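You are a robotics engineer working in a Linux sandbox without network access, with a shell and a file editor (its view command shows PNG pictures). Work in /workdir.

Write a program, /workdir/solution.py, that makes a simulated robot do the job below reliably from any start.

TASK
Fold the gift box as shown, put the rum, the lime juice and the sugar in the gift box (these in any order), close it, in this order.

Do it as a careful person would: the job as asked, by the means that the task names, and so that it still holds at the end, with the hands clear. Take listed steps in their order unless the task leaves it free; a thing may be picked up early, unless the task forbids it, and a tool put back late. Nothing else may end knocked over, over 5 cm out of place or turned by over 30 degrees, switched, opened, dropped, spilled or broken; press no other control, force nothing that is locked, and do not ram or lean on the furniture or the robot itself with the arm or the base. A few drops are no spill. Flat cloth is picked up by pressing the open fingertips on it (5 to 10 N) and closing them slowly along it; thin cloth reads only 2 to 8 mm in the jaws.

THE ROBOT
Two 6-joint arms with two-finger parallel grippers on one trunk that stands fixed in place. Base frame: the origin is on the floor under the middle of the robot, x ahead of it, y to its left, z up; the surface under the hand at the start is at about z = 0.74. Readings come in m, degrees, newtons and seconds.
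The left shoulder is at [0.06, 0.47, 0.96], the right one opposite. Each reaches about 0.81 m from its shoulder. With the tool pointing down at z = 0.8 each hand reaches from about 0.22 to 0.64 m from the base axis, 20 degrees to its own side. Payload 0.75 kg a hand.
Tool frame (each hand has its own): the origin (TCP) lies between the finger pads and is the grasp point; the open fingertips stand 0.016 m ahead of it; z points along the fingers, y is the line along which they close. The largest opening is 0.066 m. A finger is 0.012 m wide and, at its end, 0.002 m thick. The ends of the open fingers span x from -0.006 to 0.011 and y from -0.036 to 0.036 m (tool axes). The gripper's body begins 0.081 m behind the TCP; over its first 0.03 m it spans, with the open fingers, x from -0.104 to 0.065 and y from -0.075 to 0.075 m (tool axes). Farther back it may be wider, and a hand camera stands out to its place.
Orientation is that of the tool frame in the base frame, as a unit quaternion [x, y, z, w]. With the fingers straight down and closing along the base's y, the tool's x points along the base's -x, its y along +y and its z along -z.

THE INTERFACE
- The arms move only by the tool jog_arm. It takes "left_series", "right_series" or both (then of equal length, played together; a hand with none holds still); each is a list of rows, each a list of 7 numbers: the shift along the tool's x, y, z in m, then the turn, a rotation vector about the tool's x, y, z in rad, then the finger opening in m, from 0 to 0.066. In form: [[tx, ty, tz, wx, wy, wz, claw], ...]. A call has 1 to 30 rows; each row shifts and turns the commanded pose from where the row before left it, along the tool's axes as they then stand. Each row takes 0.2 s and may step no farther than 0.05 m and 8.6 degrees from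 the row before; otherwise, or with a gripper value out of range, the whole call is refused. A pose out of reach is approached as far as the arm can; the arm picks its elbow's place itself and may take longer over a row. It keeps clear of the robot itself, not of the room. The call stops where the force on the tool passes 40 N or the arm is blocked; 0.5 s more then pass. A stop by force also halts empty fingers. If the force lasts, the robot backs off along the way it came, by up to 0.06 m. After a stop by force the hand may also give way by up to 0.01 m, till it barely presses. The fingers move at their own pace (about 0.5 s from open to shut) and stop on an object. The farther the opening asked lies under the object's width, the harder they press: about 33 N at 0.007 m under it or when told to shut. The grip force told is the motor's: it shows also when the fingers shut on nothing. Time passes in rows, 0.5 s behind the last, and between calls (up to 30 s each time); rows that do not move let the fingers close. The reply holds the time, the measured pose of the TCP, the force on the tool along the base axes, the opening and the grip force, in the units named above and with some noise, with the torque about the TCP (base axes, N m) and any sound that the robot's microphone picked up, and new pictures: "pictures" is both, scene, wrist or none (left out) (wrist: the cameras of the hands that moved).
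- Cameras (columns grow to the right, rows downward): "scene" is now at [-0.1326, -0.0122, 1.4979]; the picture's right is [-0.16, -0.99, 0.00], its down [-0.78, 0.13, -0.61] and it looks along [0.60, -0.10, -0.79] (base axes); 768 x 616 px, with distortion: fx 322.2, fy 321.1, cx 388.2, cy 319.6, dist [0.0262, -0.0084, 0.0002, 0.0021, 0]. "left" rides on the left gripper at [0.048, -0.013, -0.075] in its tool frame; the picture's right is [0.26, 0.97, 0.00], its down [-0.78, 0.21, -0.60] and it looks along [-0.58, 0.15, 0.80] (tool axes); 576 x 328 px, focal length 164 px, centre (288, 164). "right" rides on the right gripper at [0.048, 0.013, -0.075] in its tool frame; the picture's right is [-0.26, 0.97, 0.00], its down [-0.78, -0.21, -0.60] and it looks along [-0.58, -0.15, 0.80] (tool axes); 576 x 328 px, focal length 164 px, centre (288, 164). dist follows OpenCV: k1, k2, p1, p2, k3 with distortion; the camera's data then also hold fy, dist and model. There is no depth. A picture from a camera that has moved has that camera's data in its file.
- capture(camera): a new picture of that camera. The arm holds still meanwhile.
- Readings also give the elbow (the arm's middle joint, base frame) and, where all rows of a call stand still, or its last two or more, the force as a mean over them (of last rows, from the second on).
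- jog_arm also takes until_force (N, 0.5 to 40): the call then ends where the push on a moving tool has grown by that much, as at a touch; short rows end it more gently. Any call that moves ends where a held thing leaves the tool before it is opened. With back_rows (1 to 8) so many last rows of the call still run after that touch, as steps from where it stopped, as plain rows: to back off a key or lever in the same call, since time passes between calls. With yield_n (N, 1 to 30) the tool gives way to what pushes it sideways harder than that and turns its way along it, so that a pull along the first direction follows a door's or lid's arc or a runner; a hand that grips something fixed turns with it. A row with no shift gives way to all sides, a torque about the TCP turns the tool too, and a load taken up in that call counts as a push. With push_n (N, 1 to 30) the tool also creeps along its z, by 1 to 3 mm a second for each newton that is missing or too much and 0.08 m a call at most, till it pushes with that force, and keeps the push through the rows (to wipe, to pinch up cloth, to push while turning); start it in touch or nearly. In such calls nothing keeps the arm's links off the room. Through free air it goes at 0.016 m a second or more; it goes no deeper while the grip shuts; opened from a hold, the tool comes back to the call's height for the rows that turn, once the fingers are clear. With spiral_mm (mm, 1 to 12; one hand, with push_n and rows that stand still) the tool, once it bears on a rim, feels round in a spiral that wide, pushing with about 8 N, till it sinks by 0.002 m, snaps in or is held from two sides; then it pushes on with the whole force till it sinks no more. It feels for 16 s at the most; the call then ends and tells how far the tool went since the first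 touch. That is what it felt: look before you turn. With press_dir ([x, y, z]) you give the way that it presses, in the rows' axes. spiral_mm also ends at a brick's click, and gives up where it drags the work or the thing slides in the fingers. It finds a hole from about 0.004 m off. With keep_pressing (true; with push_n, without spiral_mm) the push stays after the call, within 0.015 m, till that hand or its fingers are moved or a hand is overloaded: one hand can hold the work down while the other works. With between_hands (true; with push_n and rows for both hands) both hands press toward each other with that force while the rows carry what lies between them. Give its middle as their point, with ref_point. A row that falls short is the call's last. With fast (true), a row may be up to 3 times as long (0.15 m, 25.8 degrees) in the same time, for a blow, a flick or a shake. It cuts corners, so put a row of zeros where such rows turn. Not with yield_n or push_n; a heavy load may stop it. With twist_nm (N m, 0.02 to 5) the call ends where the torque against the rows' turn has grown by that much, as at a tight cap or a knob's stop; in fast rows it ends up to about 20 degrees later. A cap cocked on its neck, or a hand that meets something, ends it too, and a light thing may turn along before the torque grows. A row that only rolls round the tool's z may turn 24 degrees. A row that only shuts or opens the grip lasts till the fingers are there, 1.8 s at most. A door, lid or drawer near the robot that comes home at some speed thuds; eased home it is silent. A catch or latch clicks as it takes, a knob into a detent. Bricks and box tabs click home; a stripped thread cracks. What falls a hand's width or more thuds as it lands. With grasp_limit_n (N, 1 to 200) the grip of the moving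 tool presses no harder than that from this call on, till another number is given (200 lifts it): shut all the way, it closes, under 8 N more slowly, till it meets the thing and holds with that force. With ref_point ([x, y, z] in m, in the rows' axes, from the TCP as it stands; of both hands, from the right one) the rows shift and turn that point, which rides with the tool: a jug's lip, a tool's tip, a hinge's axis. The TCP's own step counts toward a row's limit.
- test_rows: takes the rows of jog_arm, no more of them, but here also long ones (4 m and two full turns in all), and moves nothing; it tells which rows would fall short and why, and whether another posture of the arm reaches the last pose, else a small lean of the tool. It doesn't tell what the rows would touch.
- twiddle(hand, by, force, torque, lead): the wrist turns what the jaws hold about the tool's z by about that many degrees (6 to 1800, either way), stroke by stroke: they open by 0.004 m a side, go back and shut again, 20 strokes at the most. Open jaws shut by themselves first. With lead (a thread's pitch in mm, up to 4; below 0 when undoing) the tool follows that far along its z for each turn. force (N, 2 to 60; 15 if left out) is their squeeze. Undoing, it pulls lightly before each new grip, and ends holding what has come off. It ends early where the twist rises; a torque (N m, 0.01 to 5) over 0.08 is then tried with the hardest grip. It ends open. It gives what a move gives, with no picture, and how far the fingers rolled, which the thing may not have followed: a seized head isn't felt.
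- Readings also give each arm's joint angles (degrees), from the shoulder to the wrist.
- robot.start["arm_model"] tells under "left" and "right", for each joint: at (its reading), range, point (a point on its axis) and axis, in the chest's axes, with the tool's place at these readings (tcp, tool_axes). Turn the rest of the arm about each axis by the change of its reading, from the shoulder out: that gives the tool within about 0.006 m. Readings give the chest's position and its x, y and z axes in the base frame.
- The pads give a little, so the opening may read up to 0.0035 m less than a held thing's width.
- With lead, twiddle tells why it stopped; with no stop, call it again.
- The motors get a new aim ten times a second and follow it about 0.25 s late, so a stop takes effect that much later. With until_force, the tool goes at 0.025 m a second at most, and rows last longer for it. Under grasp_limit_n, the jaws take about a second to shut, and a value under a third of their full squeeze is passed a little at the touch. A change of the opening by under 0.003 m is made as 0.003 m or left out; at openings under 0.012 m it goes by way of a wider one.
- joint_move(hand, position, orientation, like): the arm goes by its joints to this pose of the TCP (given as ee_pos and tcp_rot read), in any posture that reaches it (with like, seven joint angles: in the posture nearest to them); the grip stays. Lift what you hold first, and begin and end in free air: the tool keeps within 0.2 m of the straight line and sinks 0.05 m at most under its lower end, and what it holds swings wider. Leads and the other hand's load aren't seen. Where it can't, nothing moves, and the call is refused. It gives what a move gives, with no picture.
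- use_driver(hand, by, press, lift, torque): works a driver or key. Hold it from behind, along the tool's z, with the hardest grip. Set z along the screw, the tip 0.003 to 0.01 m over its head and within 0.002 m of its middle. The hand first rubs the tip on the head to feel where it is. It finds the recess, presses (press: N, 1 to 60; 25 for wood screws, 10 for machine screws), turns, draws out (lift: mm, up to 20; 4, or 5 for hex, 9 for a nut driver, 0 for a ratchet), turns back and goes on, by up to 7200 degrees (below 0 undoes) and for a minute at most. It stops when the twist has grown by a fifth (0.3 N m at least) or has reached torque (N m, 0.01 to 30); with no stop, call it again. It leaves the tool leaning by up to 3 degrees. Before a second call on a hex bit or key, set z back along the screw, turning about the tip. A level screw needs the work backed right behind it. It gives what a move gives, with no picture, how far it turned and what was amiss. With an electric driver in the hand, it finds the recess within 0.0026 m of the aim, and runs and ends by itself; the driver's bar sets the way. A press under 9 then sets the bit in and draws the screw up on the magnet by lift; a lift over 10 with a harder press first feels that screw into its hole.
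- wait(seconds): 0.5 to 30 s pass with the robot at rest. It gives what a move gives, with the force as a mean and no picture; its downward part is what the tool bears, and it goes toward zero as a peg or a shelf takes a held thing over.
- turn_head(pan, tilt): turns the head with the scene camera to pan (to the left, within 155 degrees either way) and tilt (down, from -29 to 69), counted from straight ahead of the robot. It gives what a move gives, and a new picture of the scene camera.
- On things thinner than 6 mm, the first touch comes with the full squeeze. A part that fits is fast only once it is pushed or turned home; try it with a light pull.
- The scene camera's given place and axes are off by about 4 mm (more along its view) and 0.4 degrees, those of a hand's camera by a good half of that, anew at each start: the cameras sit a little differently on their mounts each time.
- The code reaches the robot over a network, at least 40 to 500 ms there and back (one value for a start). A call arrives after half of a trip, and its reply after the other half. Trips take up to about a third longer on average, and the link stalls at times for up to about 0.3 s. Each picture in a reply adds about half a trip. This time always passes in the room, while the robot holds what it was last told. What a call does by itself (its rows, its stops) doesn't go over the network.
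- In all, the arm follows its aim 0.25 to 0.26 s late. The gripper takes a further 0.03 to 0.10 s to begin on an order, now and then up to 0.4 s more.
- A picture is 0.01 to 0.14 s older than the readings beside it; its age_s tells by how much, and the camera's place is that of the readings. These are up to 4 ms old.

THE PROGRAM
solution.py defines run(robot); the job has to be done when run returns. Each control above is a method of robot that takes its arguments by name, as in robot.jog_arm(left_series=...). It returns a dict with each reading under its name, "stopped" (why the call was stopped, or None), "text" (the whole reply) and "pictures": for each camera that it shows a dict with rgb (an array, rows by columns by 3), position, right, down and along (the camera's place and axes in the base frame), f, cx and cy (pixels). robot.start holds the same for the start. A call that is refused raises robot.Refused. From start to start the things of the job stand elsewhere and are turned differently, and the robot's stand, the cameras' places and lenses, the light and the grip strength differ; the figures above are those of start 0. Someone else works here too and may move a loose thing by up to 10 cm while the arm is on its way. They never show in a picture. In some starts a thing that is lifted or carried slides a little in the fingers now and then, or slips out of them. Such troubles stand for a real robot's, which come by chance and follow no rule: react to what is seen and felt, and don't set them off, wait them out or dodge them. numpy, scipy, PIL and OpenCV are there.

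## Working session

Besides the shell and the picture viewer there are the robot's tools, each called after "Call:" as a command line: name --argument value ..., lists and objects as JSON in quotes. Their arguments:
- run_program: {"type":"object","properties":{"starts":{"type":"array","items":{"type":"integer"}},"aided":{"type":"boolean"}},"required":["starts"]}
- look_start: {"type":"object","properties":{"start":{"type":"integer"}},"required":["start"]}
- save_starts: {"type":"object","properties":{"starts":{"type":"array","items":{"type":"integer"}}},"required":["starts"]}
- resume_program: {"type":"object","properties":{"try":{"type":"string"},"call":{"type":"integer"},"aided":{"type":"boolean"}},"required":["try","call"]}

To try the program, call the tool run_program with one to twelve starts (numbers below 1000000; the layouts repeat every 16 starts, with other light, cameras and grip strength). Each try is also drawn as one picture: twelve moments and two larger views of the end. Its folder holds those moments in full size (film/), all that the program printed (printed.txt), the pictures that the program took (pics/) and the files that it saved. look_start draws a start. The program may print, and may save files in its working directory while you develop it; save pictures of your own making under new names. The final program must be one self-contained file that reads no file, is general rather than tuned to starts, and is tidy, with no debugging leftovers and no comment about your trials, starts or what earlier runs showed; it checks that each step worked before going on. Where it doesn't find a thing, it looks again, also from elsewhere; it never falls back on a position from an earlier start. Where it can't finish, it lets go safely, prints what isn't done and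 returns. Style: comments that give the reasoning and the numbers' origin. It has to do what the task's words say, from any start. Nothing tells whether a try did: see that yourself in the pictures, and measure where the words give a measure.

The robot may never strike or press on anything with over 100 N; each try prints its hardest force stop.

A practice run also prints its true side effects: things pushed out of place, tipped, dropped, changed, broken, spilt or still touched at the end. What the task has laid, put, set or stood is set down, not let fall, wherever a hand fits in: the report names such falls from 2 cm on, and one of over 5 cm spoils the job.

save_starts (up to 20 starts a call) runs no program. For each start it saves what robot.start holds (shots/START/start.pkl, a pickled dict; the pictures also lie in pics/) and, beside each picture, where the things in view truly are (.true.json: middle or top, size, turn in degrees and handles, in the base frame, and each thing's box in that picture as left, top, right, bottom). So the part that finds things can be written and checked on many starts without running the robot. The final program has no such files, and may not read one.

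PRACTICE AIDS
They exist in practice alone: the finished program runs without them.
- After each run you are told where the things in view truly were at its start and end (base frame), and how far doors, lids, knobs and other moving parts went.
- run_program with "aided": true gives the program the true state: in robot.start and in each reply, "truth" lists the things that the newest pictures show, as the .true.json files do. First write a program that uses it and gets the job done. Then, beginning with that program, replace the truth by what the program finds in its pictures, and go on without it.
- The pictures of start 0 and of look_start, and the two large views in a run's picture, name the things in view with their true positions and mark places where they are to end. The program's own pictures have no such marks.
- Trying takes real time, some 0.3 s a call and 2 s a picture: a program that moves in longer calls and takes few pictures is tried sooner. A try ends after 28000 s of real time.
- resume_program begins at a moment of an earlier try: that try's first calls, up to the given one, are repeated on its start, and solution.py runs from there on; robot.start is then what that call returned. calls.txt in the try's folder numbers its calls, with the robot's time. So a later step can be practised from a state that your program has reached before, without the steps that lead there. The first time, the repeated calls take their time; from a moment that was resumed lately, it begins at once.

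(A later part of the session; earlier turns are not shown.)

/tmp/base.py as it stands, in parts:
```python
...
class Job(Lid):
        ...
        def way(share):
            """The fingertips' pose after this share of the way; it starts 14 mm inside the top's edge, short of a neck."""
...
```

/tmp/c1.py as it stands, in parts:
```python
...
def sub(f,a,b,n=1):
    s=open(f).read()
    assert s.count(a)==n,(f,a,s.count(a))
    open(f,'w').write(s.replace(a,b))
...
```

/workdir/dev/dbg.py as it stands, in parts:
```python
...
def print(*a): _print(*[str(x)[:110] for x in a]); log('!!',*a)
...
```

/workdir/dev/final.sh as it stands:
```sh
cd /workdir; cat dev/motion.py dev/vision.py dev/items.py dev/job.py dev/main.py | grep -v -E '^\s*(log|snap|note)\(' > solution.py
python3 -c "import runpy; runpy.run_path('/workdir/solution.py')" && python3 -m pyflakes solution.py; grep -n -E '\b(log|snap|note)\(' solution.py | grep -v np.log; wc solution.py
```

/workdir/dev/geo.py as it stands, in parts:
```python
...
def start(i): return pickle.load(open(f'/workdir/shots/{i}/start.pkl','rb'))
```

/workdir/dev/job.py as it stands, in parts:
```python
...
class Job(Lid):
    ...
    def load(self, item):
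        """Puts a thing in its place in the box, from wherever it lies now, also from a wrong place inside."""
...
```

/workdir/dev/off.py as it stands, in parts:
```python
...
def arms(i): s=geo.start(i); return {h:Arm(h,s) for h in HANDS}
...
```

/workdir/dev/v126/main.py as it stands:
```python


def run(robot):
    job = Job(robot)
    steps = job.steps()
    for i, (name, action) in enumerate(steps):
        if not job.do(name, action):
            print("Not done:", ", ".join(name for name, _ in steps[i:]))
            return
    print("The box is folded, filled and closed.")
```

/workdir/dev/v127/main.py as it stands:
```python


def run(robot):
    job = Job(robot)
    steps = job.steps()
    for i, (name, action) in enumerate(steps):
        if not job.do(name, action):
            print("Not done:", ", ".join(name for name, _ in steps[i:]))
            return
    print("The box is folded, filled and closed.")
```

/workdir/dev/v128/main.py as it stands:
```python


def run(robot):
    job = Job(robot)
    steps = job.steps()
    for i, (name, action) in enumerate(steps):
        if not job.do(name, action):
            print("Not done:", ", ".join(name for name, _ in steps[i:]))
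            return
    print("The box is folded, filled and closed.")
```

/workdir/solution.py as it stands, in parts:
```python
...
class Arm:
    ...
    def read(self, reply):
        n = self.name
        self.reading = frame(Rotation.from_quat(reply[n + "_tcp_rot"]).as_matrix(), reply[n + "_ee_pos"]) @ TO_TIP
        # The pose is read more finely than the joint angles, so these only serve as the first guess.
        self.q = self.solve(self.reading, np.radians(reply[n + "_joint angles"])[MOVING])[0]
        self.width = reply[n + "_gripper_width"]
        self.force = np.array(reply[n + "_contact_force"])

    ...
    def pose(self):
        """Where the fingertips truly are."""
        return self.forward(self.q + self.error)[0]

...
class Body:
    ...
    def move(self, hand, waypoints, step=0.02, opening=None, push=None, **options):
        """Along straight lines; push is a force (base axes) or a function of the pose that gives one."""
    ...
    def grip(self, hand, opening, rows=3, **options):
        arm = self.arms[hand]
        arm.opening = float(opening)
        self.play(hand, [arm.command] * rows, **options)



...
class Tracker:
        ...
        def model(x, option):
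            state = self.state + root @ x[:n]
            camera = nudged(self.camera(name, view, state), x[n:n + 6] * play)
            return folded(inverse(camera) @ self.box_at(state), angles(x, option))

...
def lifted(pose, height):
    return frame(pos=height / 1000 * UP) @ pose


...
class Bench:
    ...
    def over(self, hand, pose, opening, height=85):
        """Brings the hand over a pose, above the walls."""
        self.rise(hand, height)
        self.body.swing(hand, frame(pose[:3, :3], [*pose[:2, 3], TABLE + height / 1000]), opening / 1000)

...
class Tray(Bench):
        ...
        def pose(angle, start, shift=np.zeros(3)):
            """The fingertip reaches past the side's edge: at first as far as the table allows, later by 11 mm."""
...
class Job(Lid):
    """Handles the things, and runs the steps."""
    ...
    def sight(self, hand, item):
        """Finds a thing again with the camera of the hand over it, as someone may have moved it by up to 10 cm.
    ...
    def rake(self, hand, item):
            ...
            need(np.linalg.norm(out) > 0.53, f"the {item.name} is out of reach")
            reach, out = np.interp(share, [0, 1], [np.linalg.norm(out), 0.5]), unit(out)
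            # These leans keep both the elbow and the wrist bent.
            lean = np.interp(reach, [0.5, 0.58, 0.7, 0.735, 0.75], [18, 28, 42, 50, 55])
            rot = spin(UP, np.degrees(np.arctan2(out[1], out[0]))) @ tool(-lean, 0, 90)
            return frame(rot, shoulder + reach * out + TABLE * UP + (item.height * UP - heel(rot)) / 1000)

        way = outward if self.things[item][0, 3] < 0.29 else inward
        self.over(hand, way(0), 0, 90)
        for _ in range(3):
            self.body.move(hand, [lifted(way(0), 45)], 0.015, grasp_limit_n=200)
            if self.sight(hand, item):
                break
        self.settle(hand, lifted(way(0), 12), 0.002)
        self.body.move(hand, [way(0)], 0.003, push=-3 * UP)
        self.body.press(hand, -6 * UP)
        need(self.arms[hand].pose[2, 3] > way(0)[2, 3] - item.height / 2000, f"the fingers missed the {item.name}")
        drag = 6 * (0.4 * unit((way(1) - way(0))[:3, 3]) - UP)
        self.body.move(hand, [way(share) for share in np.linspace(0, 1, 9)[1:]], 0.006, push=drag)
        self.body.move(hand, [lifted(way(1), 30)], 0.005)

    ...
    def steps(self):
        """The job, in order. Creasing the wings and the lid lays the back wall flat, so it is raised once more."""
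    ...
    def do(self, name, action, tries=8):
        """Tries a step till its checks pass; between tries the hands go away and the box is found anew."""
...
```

```bash
cd /workdir; python3 - <<'E'
import glob,json
xs=[]
for f in sorted(glob.glob('/workdir/shots/*/pics/*scene*.true.json')):
    t=json.load(open(f))
    for o in (t if isinstance(t,list) else t.get('things',[])):
        if o.get('name') in('rum','lime juice','sugar'):
            k=[k for k in o if isinstance(o[k],list) and len(o[k])==3][0]
            xs.append((o[k][0],o[k][1],o['name'],int(f.split('/')[3])%16))
print(sorted(set(xs))[:12])
E
```

```text
[(0.274, -0.44, 'lime juice', 0), (0.287, -0.418, 'sugar', 13), (0.292, -0.407, 'sugar', 12), (0.294, -0.395, 'sugar', 1), (0.296, -0.397, 'sugar', 10), (0.298, 0.509, 'rum', 8), (0.304, 0.4, 'rum', 14), (0.313, 0.324, 'rum', 0), (0.319, -0.218, 'sugar', 3), (0.325, -0.393, 'sugar', 9), (0.34, -0.358, 'sugar', 5), (0.352, -0.358, 'sugar', 2)]
```

Call:
run_program --starts '[368]'

```text
start 368: the program ran to its end; ended at 1402 s after 635 calls; force stops 0; side effects: none; picture: runs/145_start368/film.png
truly, at the start (base frame, m): gift box middle [0.375, -0.069, 0.741], turned -167.0 degrees; rum middle [0.313, 0.324, 0.751], turned 140.0 degrees; gift box inside top [0.375, -0.071, 0.743], turned -167.0 degrees; lime juice middle [0.274, -0.44, 0.75], turned -178.0 degrees; sugar middle [0.512, -0.509, 0.751], turned -35.0 degrees; gift box right front ear middle [0.232, 0.023, 0.741], turned to -0.0 degrees (shut 90.0, open 0.0); gift box front wall middle [0.347, 0.051, 0.741], turned to -0.0 degrees (shut 90.0, open 0.0); gift box right side middle [0.259, -0.096, 0.741], turned to 0.0 degrees (shut 90.0, open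 0.0); gift box wall top middle [0.34, 0.08, 0.741], turned to -0.0 degrees (shut 90.0, open 0.0); gift box lid flap middle [0.454, -0.415, 0.741], turned to 0.0 degrees (shut 90.0, open 0.0); gift box inner wall middle [0.334, 0.108, 0.741], turned to -0.0 degrees (shut 90.0, open 0.0); gift box lid middle [0.429, -0.305, 0.741], turned to 0.0 degrees (shut 90.0, open 0.0); gift box right lid wing middle [0.324, -0.332, 0.741], turned to 0.0 degrees (shut 90.0, open 0.0); gift box left front ear middle [0.462, 0.076, 0.741], turned to -0.0 degrees (shut 90.0, open 0.0); gift box left lid wing middle [0.535, -0.284, 0.741], turned to 0.0 degrees (shut 90.0, open 0.0); gift box left side middle [0.49, -0.043, 0.741], turned to 0.0 degrees (shut 90.0, open 0.0)
truly, at the end (base frame, m): gift box wall top middle [0.364, 0.161, 0.795], turned to 81.3 degrees (shut 90.0, open 0.0); gift box front wall middle [0.364, 0.164, 0.768], turned to 89.5 degrees (shut 90.0, open 0.0); gift box inner wall middle [0.364, 0.157, 0.769], turned to 97.8 degrees (shut 90.0, open 0.0); gift box lid flap middle [0.364, 0.153, 0.769], turned to 87.5 degrees (shut 90.0, open 0.0); gift box lid middle [0.365, 0.061, 0.793], turned to 92.5 degrees (shut 90.0, open 0.0); gift box right lid wing middle [0.28, 0.063, 0.772], turned to 95.1 degrees (shut 90.0, open 0.0); gift box right side middle [0.274, 0.066, 0.768], turned to 90.5 degrees (shut 90.0, open 0.0); gift box left side middle [0.457, 0.069, 0.768], turned to 89.8 degrees (shut 90.0, open 0.0); gift box back wall middle [0.367, -0.03, 0.768], turned to 88.5 degrees (shut 90.0, open 0.0)
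truly, parts that move: gift box right front ear turns from 90 (shut) to 0 (open) degrees: -0 at the start, -78.9 to 163.3 on the way, 89.6 at the end; gift box front wall turns from 90 (shut) to 0 (open) degrees: -0 at the start, -0.1 to 90.5 on the way, 89.5 at the end; gift box right side turns from 90 (shut) to 0 (open) degrees: 0 at the start, 0 to 161.4 on the way, 90.5 at the end; gift box wall top turns from 90 (shut) to 0 (open) degrees: -0 at the start, -0 to 97.7 on the way, 81.3 at the end; gift box lid flap turns from 90 (shut) to 0 (open) degrees: 0 at the start, -16 to 151.9 on the way, 87.5 at the end; gift box inner wall turns from 90 (shut) to 0 (open) degrees: -0 at the start, -0.1 to 110.3 on the way, 97.8 at the end; gift box lid turns from 90 (shut) to 0 (open) degrees: 0 at the start, -4.1 to 92.7 on the way, 92.5 at the end; gift box right lid wing turns from 90 (shut) to 0 (open) degrees: 0 at the start, -0.2 to 165.9 on the way, 95.1 at the end
The box is folded, filled and closed.
```

```bash
cd /workdir; cat runs/145_start368/printed.txt; sed -n 38,110p runs/145_start368/calls.txt | awk '{printf "%s:%s:%s ", $1,$2,$4}'; ls runs/145_start368/pics | sed -n 10,40p | tr '\n' ' '
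```

```text
The box is folded, filled and closed.
38:70.0:capture 39:70.8:capture 40:72.5:capture 41:78.6:jog_arm 42:79.4:jog_arm 43:79.6:capture 44:81.5:jog_arm 45:81.6:capture 46:83.2:jog_arm 47:84.8:jog_arm 48:86.9:jog_arm 49:88.1:jog_arm 50:90.3:jog_arm 51:91.4:jog_arm 52:92.6:jog_arm 53:94.3:jog_arm 54:97.0:jog_arm 55:99.8:jog_arm 56:100.8:jog_arm 57:105.9:jog_arm 58:106.8:joint_move 59:106.9:capture 60:112.0:jog_arm 61:112.9:jog_arm 62:113.0:capture 63:114.9:jog_arm 64:115.2:capture 65:116.8:jog_arm 66:118.5:jog_arm 67:120.7:jog_arm 68:121.9:jog_arm 69:124.6:jog_arm 70:125.6:jog_arm 71:126.9:jog_arm 72:128.5:jog_arm 73:131.0:jog_arm 74:133.9:jog_arm 75:134.9:jog_arm 76:137.8:jog_arm 77:138.6:joint_move 78:138.7:capture 79:140.7:capture 80:144.9:jog_arm 81:146.7:jog_arm 82:148.2:jog_arm 83:149.6:jog_arm 84:152.2:jog_arm 85:154.1:jog_arm 86:155.5:jog_arm 87:157.0:jog_arm 88:162.4:jog_arm 89:164.7:jog_arm 90:167.7:jog_arm 91:168.6:joint_move 92:170.6:jog_arm 93:174.2:jog_arm 94:175.1:joint_move 95:175.2:capture 96:180.2:jog_arm 97:182.1:jog_arm 98:183.5:jog_arm 99:185.0:jog_arm 100:190.6:jog_arm 101:192.0:jog_arm 102:192.2:capture 103:193.7:jog_arm 104:194.8:jog_arm 105:195.8:jog_arm 106:197.2:jog_arm 107:198.4:jog_arm 108:199.7:jog_arm 109:201.1:jog_arm 110:202.5:jog_arm 007_scene.png 009_left.json 009_left.png 012_left.json 012_left.png 014_left.json 014_left.png 017_left.json 017_left.png 019_left.json 019_left.png 022_left.json 022_left.png 028_right.json 028_right.png 031_right.json 031_right.png 033_right.json 033_right.png 036_right.json 036_right.png 038_right.json 038_right.png 041_right.json 041_right.png 046_scene.json 046_scene.png 047_scene.json 047_scene.png 048_scene.json 048_scene.png 
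```

```bash
cd /workdir; cp solution.py /tmp/v129_try.py; python3 - <<'E'
s=open('/workdir/solution.py').read()
s+='''

MODEL=%s
class Wrap:
    def __init__(self, robot):
        self._r=robot; self.start=dict(MODEL); self.start.update(robot.start)
    def __getattr__(self,n): return getattr(self._r,n)
def run(robot):
    job = Job(Wrap(robot))
    rake=job.rake
    def spy(hand,item):
        print('rake',item.name,job.things[item][:2,3].round(3)); rake(hand,item); print(' seen at',job.things[item][:2,3].round(3),'tips',job.arms[hand].pose[:3,3].round(3))
    job.rake=spy
    for name, action in job.steps()[:4]:
        print(name, job.do(name, action), {i.name:p[:2,3].round(3).tolist() for i,p in job.things.items()})
''' % open('/tmp/model.txt').read()
open('/workdir/solution.py','w').write(s)
E
```

```text
(no output)
```

Call:
resume_program --try "140_start368" --call 62

```text
start 368: the program ran to its end; ended at 431 s after 173 calls; force stops 0; side effects: kit box is still touched; picture: runs/146_start368/film.png
truly, at the start (base frame, m): gift box middle [0.375, -0.069, 0.741], turned -167.0 degrees; rum middle [0.313, 0.324, 0.751], turned 140.0 degrees; gift box inside top [0.375, -0.071, 0.743], turned -167.0 degrees; lime juice middle [0.274, -0.44, 0.75], turned -178.0 degrees; sugar middle [0.512, -0.509, 0.751], turned -35.0 degrees; gift box right front ear middle [0.232, 0.023, 0.741], turned to -0.0 degrees (shut 90.0, open 0.0); gift box front wall middle [0.347, 0.051, 0.741], turned to -0.0 degrees (shut 90.0, open 0.0); gift box right side middle [0.259, -0.096, 0.741], turned to 0.0 degrees (shut 90.0, open 0.0); gift box wall top middle [0.34, 0.08, 0.741], turned to -0.0 degrees (shut 90.0, open 0.0); gift box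 lid flap middle [0.454, -0.415, 0.741], turned to 0.0 degrees (shut 90.0, open 0.0); gift box inner wall middle [0.334, 0.108, 0.741], turned to -0.0 degrees (shut 90.0, open 0.0); gift box lid middle [0.429, -0.305, 0.741], turned to 0.0 degrees (shut 90.0, open 0.0); gift box right lid wing middle [0.324, -0.332, 0.741], turned to 0.0 degrees (shut 90.0, open 0.0); gift box left front ear middle [0.462, 0.076, 0.741], turned to -0.0 degrees (shut 90.0, open 0.0); gift box left lid wing middle [0.535, -0.284, 0.741], turned to 0.0 degrees (shut 90.0, open 0.0); gift box left side middle [0.49, -0.043, 0.741], turned to 0.0 degrees (shut 90.0, open 0.0)
truly, at the end (base frame, m): gift box middle [0.402, 0.073, 0.741], turned 180.0 degrees; rum middle [0.323, 0.462, 0.751], turned 139.0 degrees; gift box inside top [0.402, 0.072, 0.743], turned 180.0 degrees; lime juice middle [0.348, -0.518, 0.75], turned -176.0 degrees; sugar middle [0.512, -0.509, 0.751], turned -35.0 degrees; gift box back wall middle [0.401, -0.05, 0.741], turned to 0.2 degrees (shut 90.0, open 0.0); gift box right side middle [0.31, 0.074, 0.768], turned to 90.8 degrees (shut 90.0, open 0.0); gift box right front ear middle [0.291, 0.189, 0.768], turned to -41.3 degrees (shut 90.0, open 0.0); gift box right back ear middle [0.291, -0.041, 0.768], turned to -41.3 degrees (shut 90.0, open 0.0); gift box left back ear middle [0.519, -0.05, 0.742], turned to 1.2 degrees (shut 90.0, open 0.0); gift box front wall middle [0.402, 0.197, 0.742], turned to -0.0 degrees (shut 90.0, open 0.0); gift box lid middle [0.401, -0.168, 0.742], turned to -0.1 degrees (shut 90.0, open 0.0); gift box left side middle [0.52, 0.073, 0.742], turned to 0.1 degrees (shut 90.0, open 0.0); gift box wall top middle [0.402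, 0.227, 0.742], turned to 0.5 degrees (shut 90.0, open 0.0); gift box inner wall middle [0.402, 0.256, 0.742], turned to -0.0 degrees (shut 90.0, open 0.0); gift box left lid wing middle [0.509, -0.172, 0.742], turned to 0.3 degrees (shut 90.0, open 0.0)
truly, parts that move: gift box right front ear turns from 90 (shut) to 0 (open) degrees: -0 at the start, -78.8 to -0 on the way, -41.3 at the end; gift box front wall turns from 90 (shut) to 0 (open) degrees: -0 at the start, -0.1 to -0 on the way, -0 at the end; gift box right side turns from 90 (shut) to 0 (open) degrees: 0 at the start, 0 to 161.6 on the way, 90.8 at the end; gift box wall top turns from 90 (shut) to 0 (open) degrees: -0 at the start, -0 to 0.6 on the way, 0.5 at the end; gift box lid flap turns from 90 (shut) to 0 (open) degrees: 0 at the start, 0 to 0.1 on the way, 0.1 at the end; gift box inner wall turns from 90 (shut) to 0 (open) degrees: -0 at the start, -0 to -0 on the way, -0 at the end; gift box lid turns from 90 (shut) to 0 (open) degrees: 0 at the start, -0.1 to 0.1 on the way, -0.1 at the end; gift box right lid wing turns from 90 (shut) to 0 (open) degrees: 0 at the start, 0 to 0.3 on the way, 0.3 at the end
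find the blank True {}
calibrate the hands True {}
rake lime juice [ 0.235 -0.361]
clear the table: the lime juice isn't under the hand
rake lime juice [ 0.235 -0.361]
 seen at [ 0.235 -0.361] tips [ 0.305 -0.35   0.791]
clear the table True {'sugar': [0.509, -0.51], 'lime juice': [0.344, -0.521], 'rum': [0.322, 0.463]}
fold the near side True {'sugar': [0.509, -0.51], 'lime juice': [0.344, -0.521], 'rum': [0.322, 0.463]}
```

```bash
cd /workdir; ls runs/146_start368/pics | grep png | sed -n 12,32p | tr '\n' ' '; python3 - <<'E'
import glob,cv2,numpy as np
fs=sorted(glob.glob('/workdir/runs/146_start368/pics/*right.png'))[6:10]
print(fs)
ims=[cv2.imread(f) for f in fs]
cv2.imwrite('/tmp/o.png',np.vstack([np.hstack(ims[:2]),np.hstack(ims[2:])]))
E
```

```text
111_right.png 114_right.png 116_right.png 118_right.png 123_scene.png 124_scene.png 125_scene.png 126_scene.png 129_right.png 139_scene.png 140_scene.png 141_scene.png 142_scene.png 143_scene.png 146_right.png 156_scene.png 157_scene.png 160_right.png 162_right.png 178_scene.png 181_left.png ['/workdir/runs/146_start368/pics/129_right.png', '/workdir/runs/146_start368/pics/146_right.png', '/workdir/runs/146_start368/pics/160_right.png', '/workdir/runs/146_start368/pics/162_right.png']
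```

View /tmp/o.png

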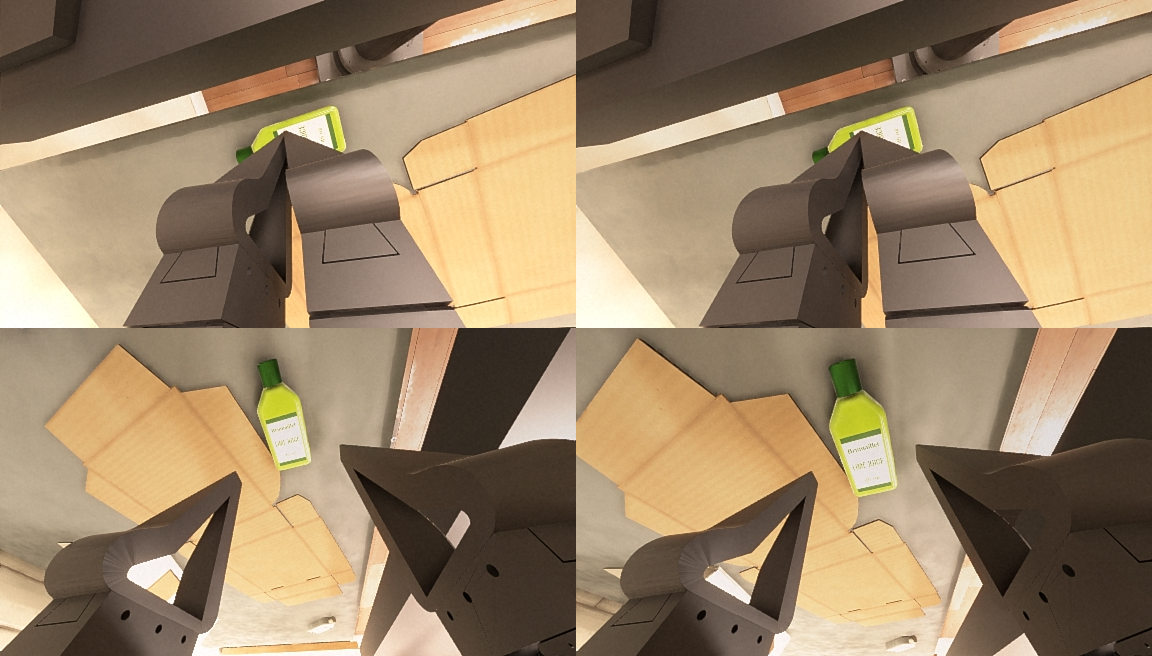

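```bash
cd /workdir; python3 - <<'E'
exec(open('/tmp/c1.py').read())
sub(J,'''        self.over(hand, way(0), 0, 90)
        for _ in range(3):
            self.body.move(hand, [lifted(way(0), 45)], 0.015, grasp_limit_n=200)
            if self.sight(hand, item):
                break
''','''        # The fingers stay open for the look, as shut they would hide the thing.
        self.over(hand, way(0), 66, 90)
        for _ in range(3):
            self.body.move(hand, [lifted(way(0), 45)], 0.015, grasp_limit_n=200)
            if self.sight(hand, item):
                break
        self.body.grip(hand, 0, 4)
''')
E
sh dev/final.sh 2>/dev/null; awk 'length>125' solution.py; cp solution.py dev/final_v129.py; python3 - <<'E'
s=open('/workdir/solution.py').read()
s+='''

MODEL=%s
class Wrap:
    def __init__(self, robot):
        self._r=robot; self.start=dict(MODEL); self.start.update(robot.start)
    def __getattr__(self,n): return getattr(self._r,n)
def run(robot):
    job = Job(Wrap(robot))
    rake=job.rake
    def spy(hand,item):
        print('rake',item.name,job.things[item][:2,3].round(3)); rake(hand,item); print(' seen at',job.things[item][:2,3].round(3),'tips',job.arms[hand].pose[:3,3].round(3))
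    job.rake=spy
    for name, action in job.steps()[:3]:
        print(name, job.do(name, action), {i.name:p[:2,3].round(3).tolist() for i,p in job.things.items()})
''' % open('/tmp/model.txt').read()
open('/workdir/solution.py','w').write(s)
E
ls runs | grep 311; for d in runs/*_start311; do echo $d; head -3 $d/printed.txt | cut -c1-150; tail -1 $d/calls.txt; done
```

```text
  1970  13909 106773 solution.py
116_start311
117_start311
118_start311
119_start311
runs/116_start311
put in the lime juice: the right hand can't reach [ 0.744 -0.358  0.793]
put in the lime juice: the lime juice is out of reach
put in the lime juice: the lime juice is out of reach
642 1585.0 s joint_move
runs/117_start311
90 182.6 s joint_move
runs/118_start311
The box is folded, filled and closed.
664 1693.6 s joint_move
runs/119_start311
721 1784.8 s capture
```

Call:
resume_program --try "140_start368" --call 62

```text
start 368: the program ran to its end; ended at 267 s after 90 calls; force stops 0; side effects: none; picture: runs/147_start368/film.png
truly, at the start (base frame, m): gift box middle [0.375, -0.069, 0.741], turned -167.0 degrees; rum middle [0.313, 0.324, 0.751], turned 140.0 degrees; gift box inside top [0.375, -0.071, 0.743], turned -167.0 degrees; lime juice middle [0.274, -0.44, 0.75], turned -178.0 degrees; sugar middle [0.512, -0.509, 0.751], turned -35.0 degrees; gift box right front ear middle [0.232, 0.023, 0.741], turned to -0.0 degrees (shut 90.0, open 0.0); gift box front wall middle [0.347, 0.051, 0.741], turned to -0.0 degrees (shut 90.0, open 0.0); gift box right side middle [0.259, -0.096, 0.741], turned to 0.0 degrees (shut 90.0, open 0.0); gift box wall top middle [0.34, 0.08, 0.741], turned to -0.0 degrees (shut 90.0, open 0.0); gift box lid flap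 middle [0.454, -0.415, 0.741], turned to 0.0 degrees (shut 90.0, open 0.0); gift box inner wall middle [0.334, 0.108, 0.741], turned to -0.0 degrees (shut 90.0, open 0.0); gift box lid middle [0.429, -0.305, 0.741], turned to 0.0 degrees (shut 90.0, open 0.0); gift box right lid wing middle [0.324, -0.332, 0.741], turned to 0.0 degrees (shut 90.0, open 0.0); gift box left front ear middle [0.462, 0.076, 0.741], turned to -0.0 degrees (shut 90.0, open 0.0); gift box left lid wing middle [0.535, -0.284, 0.741], turned to 0.0 degrees (shut 90.0, open 0.0); gift box left side middle [0.49, -0.043, 0.741], turned to 0.0 degrees (shut 90.0, open 0.0)
truly, at the end (base frame, m): gift box middle [0.391, -0.064, 0.741], turned -162.0 degrees; rum middle [0.319, 0.463, 0.751], turned 138.0 degrees; gift box inside top [0.391, -0.065, 0.743], turned -162.0 degrees; lime juice middle [0.352, -0.518, 0.75], turned -176.0 degrees; sugar middle [0.512, -0.509, 0.751], turned -35.0 degrees; gift box right lid wing middle [0.365, -0.33, 0.741], turned to 0.0 degrees (shut 90.0, open 0.0); gift box lid flap middle [0.502, -0.401, 0.741], turned to 0.0 degrees (shut 90.0, open 0.0); gift box lid middle [0.466, -0.293, 0.741], turned to -0.0 degrees (shut 90.0, open 0.0); gift box right back ear middle [0.317, -0.217, 0.742], turned to 0.0 degrees (shut 90.0, open 0.0); gift box back wall middle [0.429, -0.181, 0.741], turned to 0.0 degrees (shut 90.0, open 0.0); gift box left lid wing middle [0.57, -0.262, 0.741], turned to 0.0 degrees (shut 90.0, open 0.0); gift box inner wall middle [0.334, 0.11, 0.742], turned to -0.0 degrees (shut 90.0, open 0.0); gift box right side middle [0.279, -0.101, 0.742], turned to 0.0 degrees (shut 90.0, open 0.0); gift box wall top middle [0.343, 0.082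, 0.742], turned to -0.0 degrees (shut 90.0, open 0.0); gift box left back ear middle [0.541, -0.143, 0.742], turned to 0.0 degrees (shut 90.0, open 0.0); gift box left front ear middle [0.464, 0.09, 0.742], turned to 0.0 degrees (shut 90.0, open 0.0)
truly, parts that move: gift box right front ear turns from 90 (shut) to 0 (open) degrees: -0 at the start, -0 to -0 on the way, 0 at the end; gift box front wall turns from 90 (shut) to 0 (open) degrees: -0 at the start, -0 to -0 on the way, 0 at the end; gift box right side turns from 90 (shut) to 0 (open) degrees: 0 at the start, 0 to 0 on the way, 0 at the end; gift box wall top turns from 90 (shut) to 0 (open) degrees: -0 at the start, -0 to -0 on the way, -0 at the end; gift box lid flap turns from 90 (shut) to 0 (open) degrees: 0 at the start, 0 to 0 on the way, 0 at the end; gift box inner wall turns from 90 (shut) to 0 (open) degrees: -0 at the start, -0 to -0 on the way, -0 at the end; gift box lid turns from 90 (shut) to 0 (open) degrees: 0 at the start, 0 to 0 on the way, -0 at the end; gift box right lid wing turns from 90 (shut) to 0 (open) degrees: 0 at the start, 0 to 0 on the way, 0 at the end
find the blank True {}
calibrate the hands True {}
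rake lime juice [ 0.236 -0.361]
 seen at [ 0.238 -0.362] tips [ 0.305 -0.349  0.792]
clear the table True {'sugar': [0.51, -0.51], 'lime juice': [0.349, -0.521], 'rum': [0.318, 0.465]}
```

```bash
cd /workdir; cp dev/final_v129.py solution.py; mkdir -p dev/v129; cp dev/motion.py dev/vision.py dev/items.py dev/job.py dev/main.py dev/v129/; md5sum solution.py; diff dev/final_v128.py solution.py
```

```text
ced3cc94f210cc96af8116d70b5f009b  solution.py
1676a1677,1679
>         # The robot keeps the gripper's body, 0.08 m behind the tips, beyond x = 0.25; 15 mm allow for the joints' errors.
>         if any(apply(pose, -0.08 * UP)[0] < 0.265 for pose in poses):
>             return False
1714a1718
>                 need(self.in_reach(hand, self.things[item] @ grip), f"the {item.name} now lies where this grip won't do")
1772c1776
<         """Draws a thing that no grip reaches toward the shoulder, with the shut fingertips pressed on its near end.
---
>         """Draws a thing that no grip reaches to where one does, with the shut fingertips pressed on its top.
1774c1778,1779
<         From straight above the hand reaches 0.58 m from its shoulder, leaning toward it 0.75 m."""
---
>         From straight above the hand reaches 0.58 m from its shoulder. Leaning toward it, it reaches 0.75 m, and
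>         leaning away by 20 degrees, it gets as near to the robot as x = 0.2."""
1777,1778c1782,1788
<         def way(share):
<             """The fingertips' pose after this share of the way; it starts 14 mm inside the top's edge, short of a neck."""
---
>         def outward(share):
>             """The fingertips' pose after this share of the way from the thing's heavy part out to x = 0.31."""
>             (x, y, _), rot = apply(self.things[item], -0.01 * V), tool(20, 0, 90)
>             return frame(rot, [x + share * (0.31 - x), y, TABLE] + (item.height * UP - heel(rot)) / 1000)
> 
>         def inward(share):
>             """The same on the way to the shoulder; it starts 14 mm inside the top's near edge, short of a neck."""
1789c1799,1801
<         self.over(hand, way(0), 0, 90)
---
>         way = outward if self.things[item][0, 3] < 0.29 else inward
>         # The fingers stay open for the look, as shut they would hide the thing.
>         self.over(hand, way(0), 66, 90)
1793a1806
>         self.body.grip(hand, 0, 4)
1803c1816
<         """Lays a thing on a free spot at the side, well in reach, or failing that draws it nearer."""
---
>         """Lays a thing on a free spot at the side, well in reach, or failing that draws it into reach."""
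```

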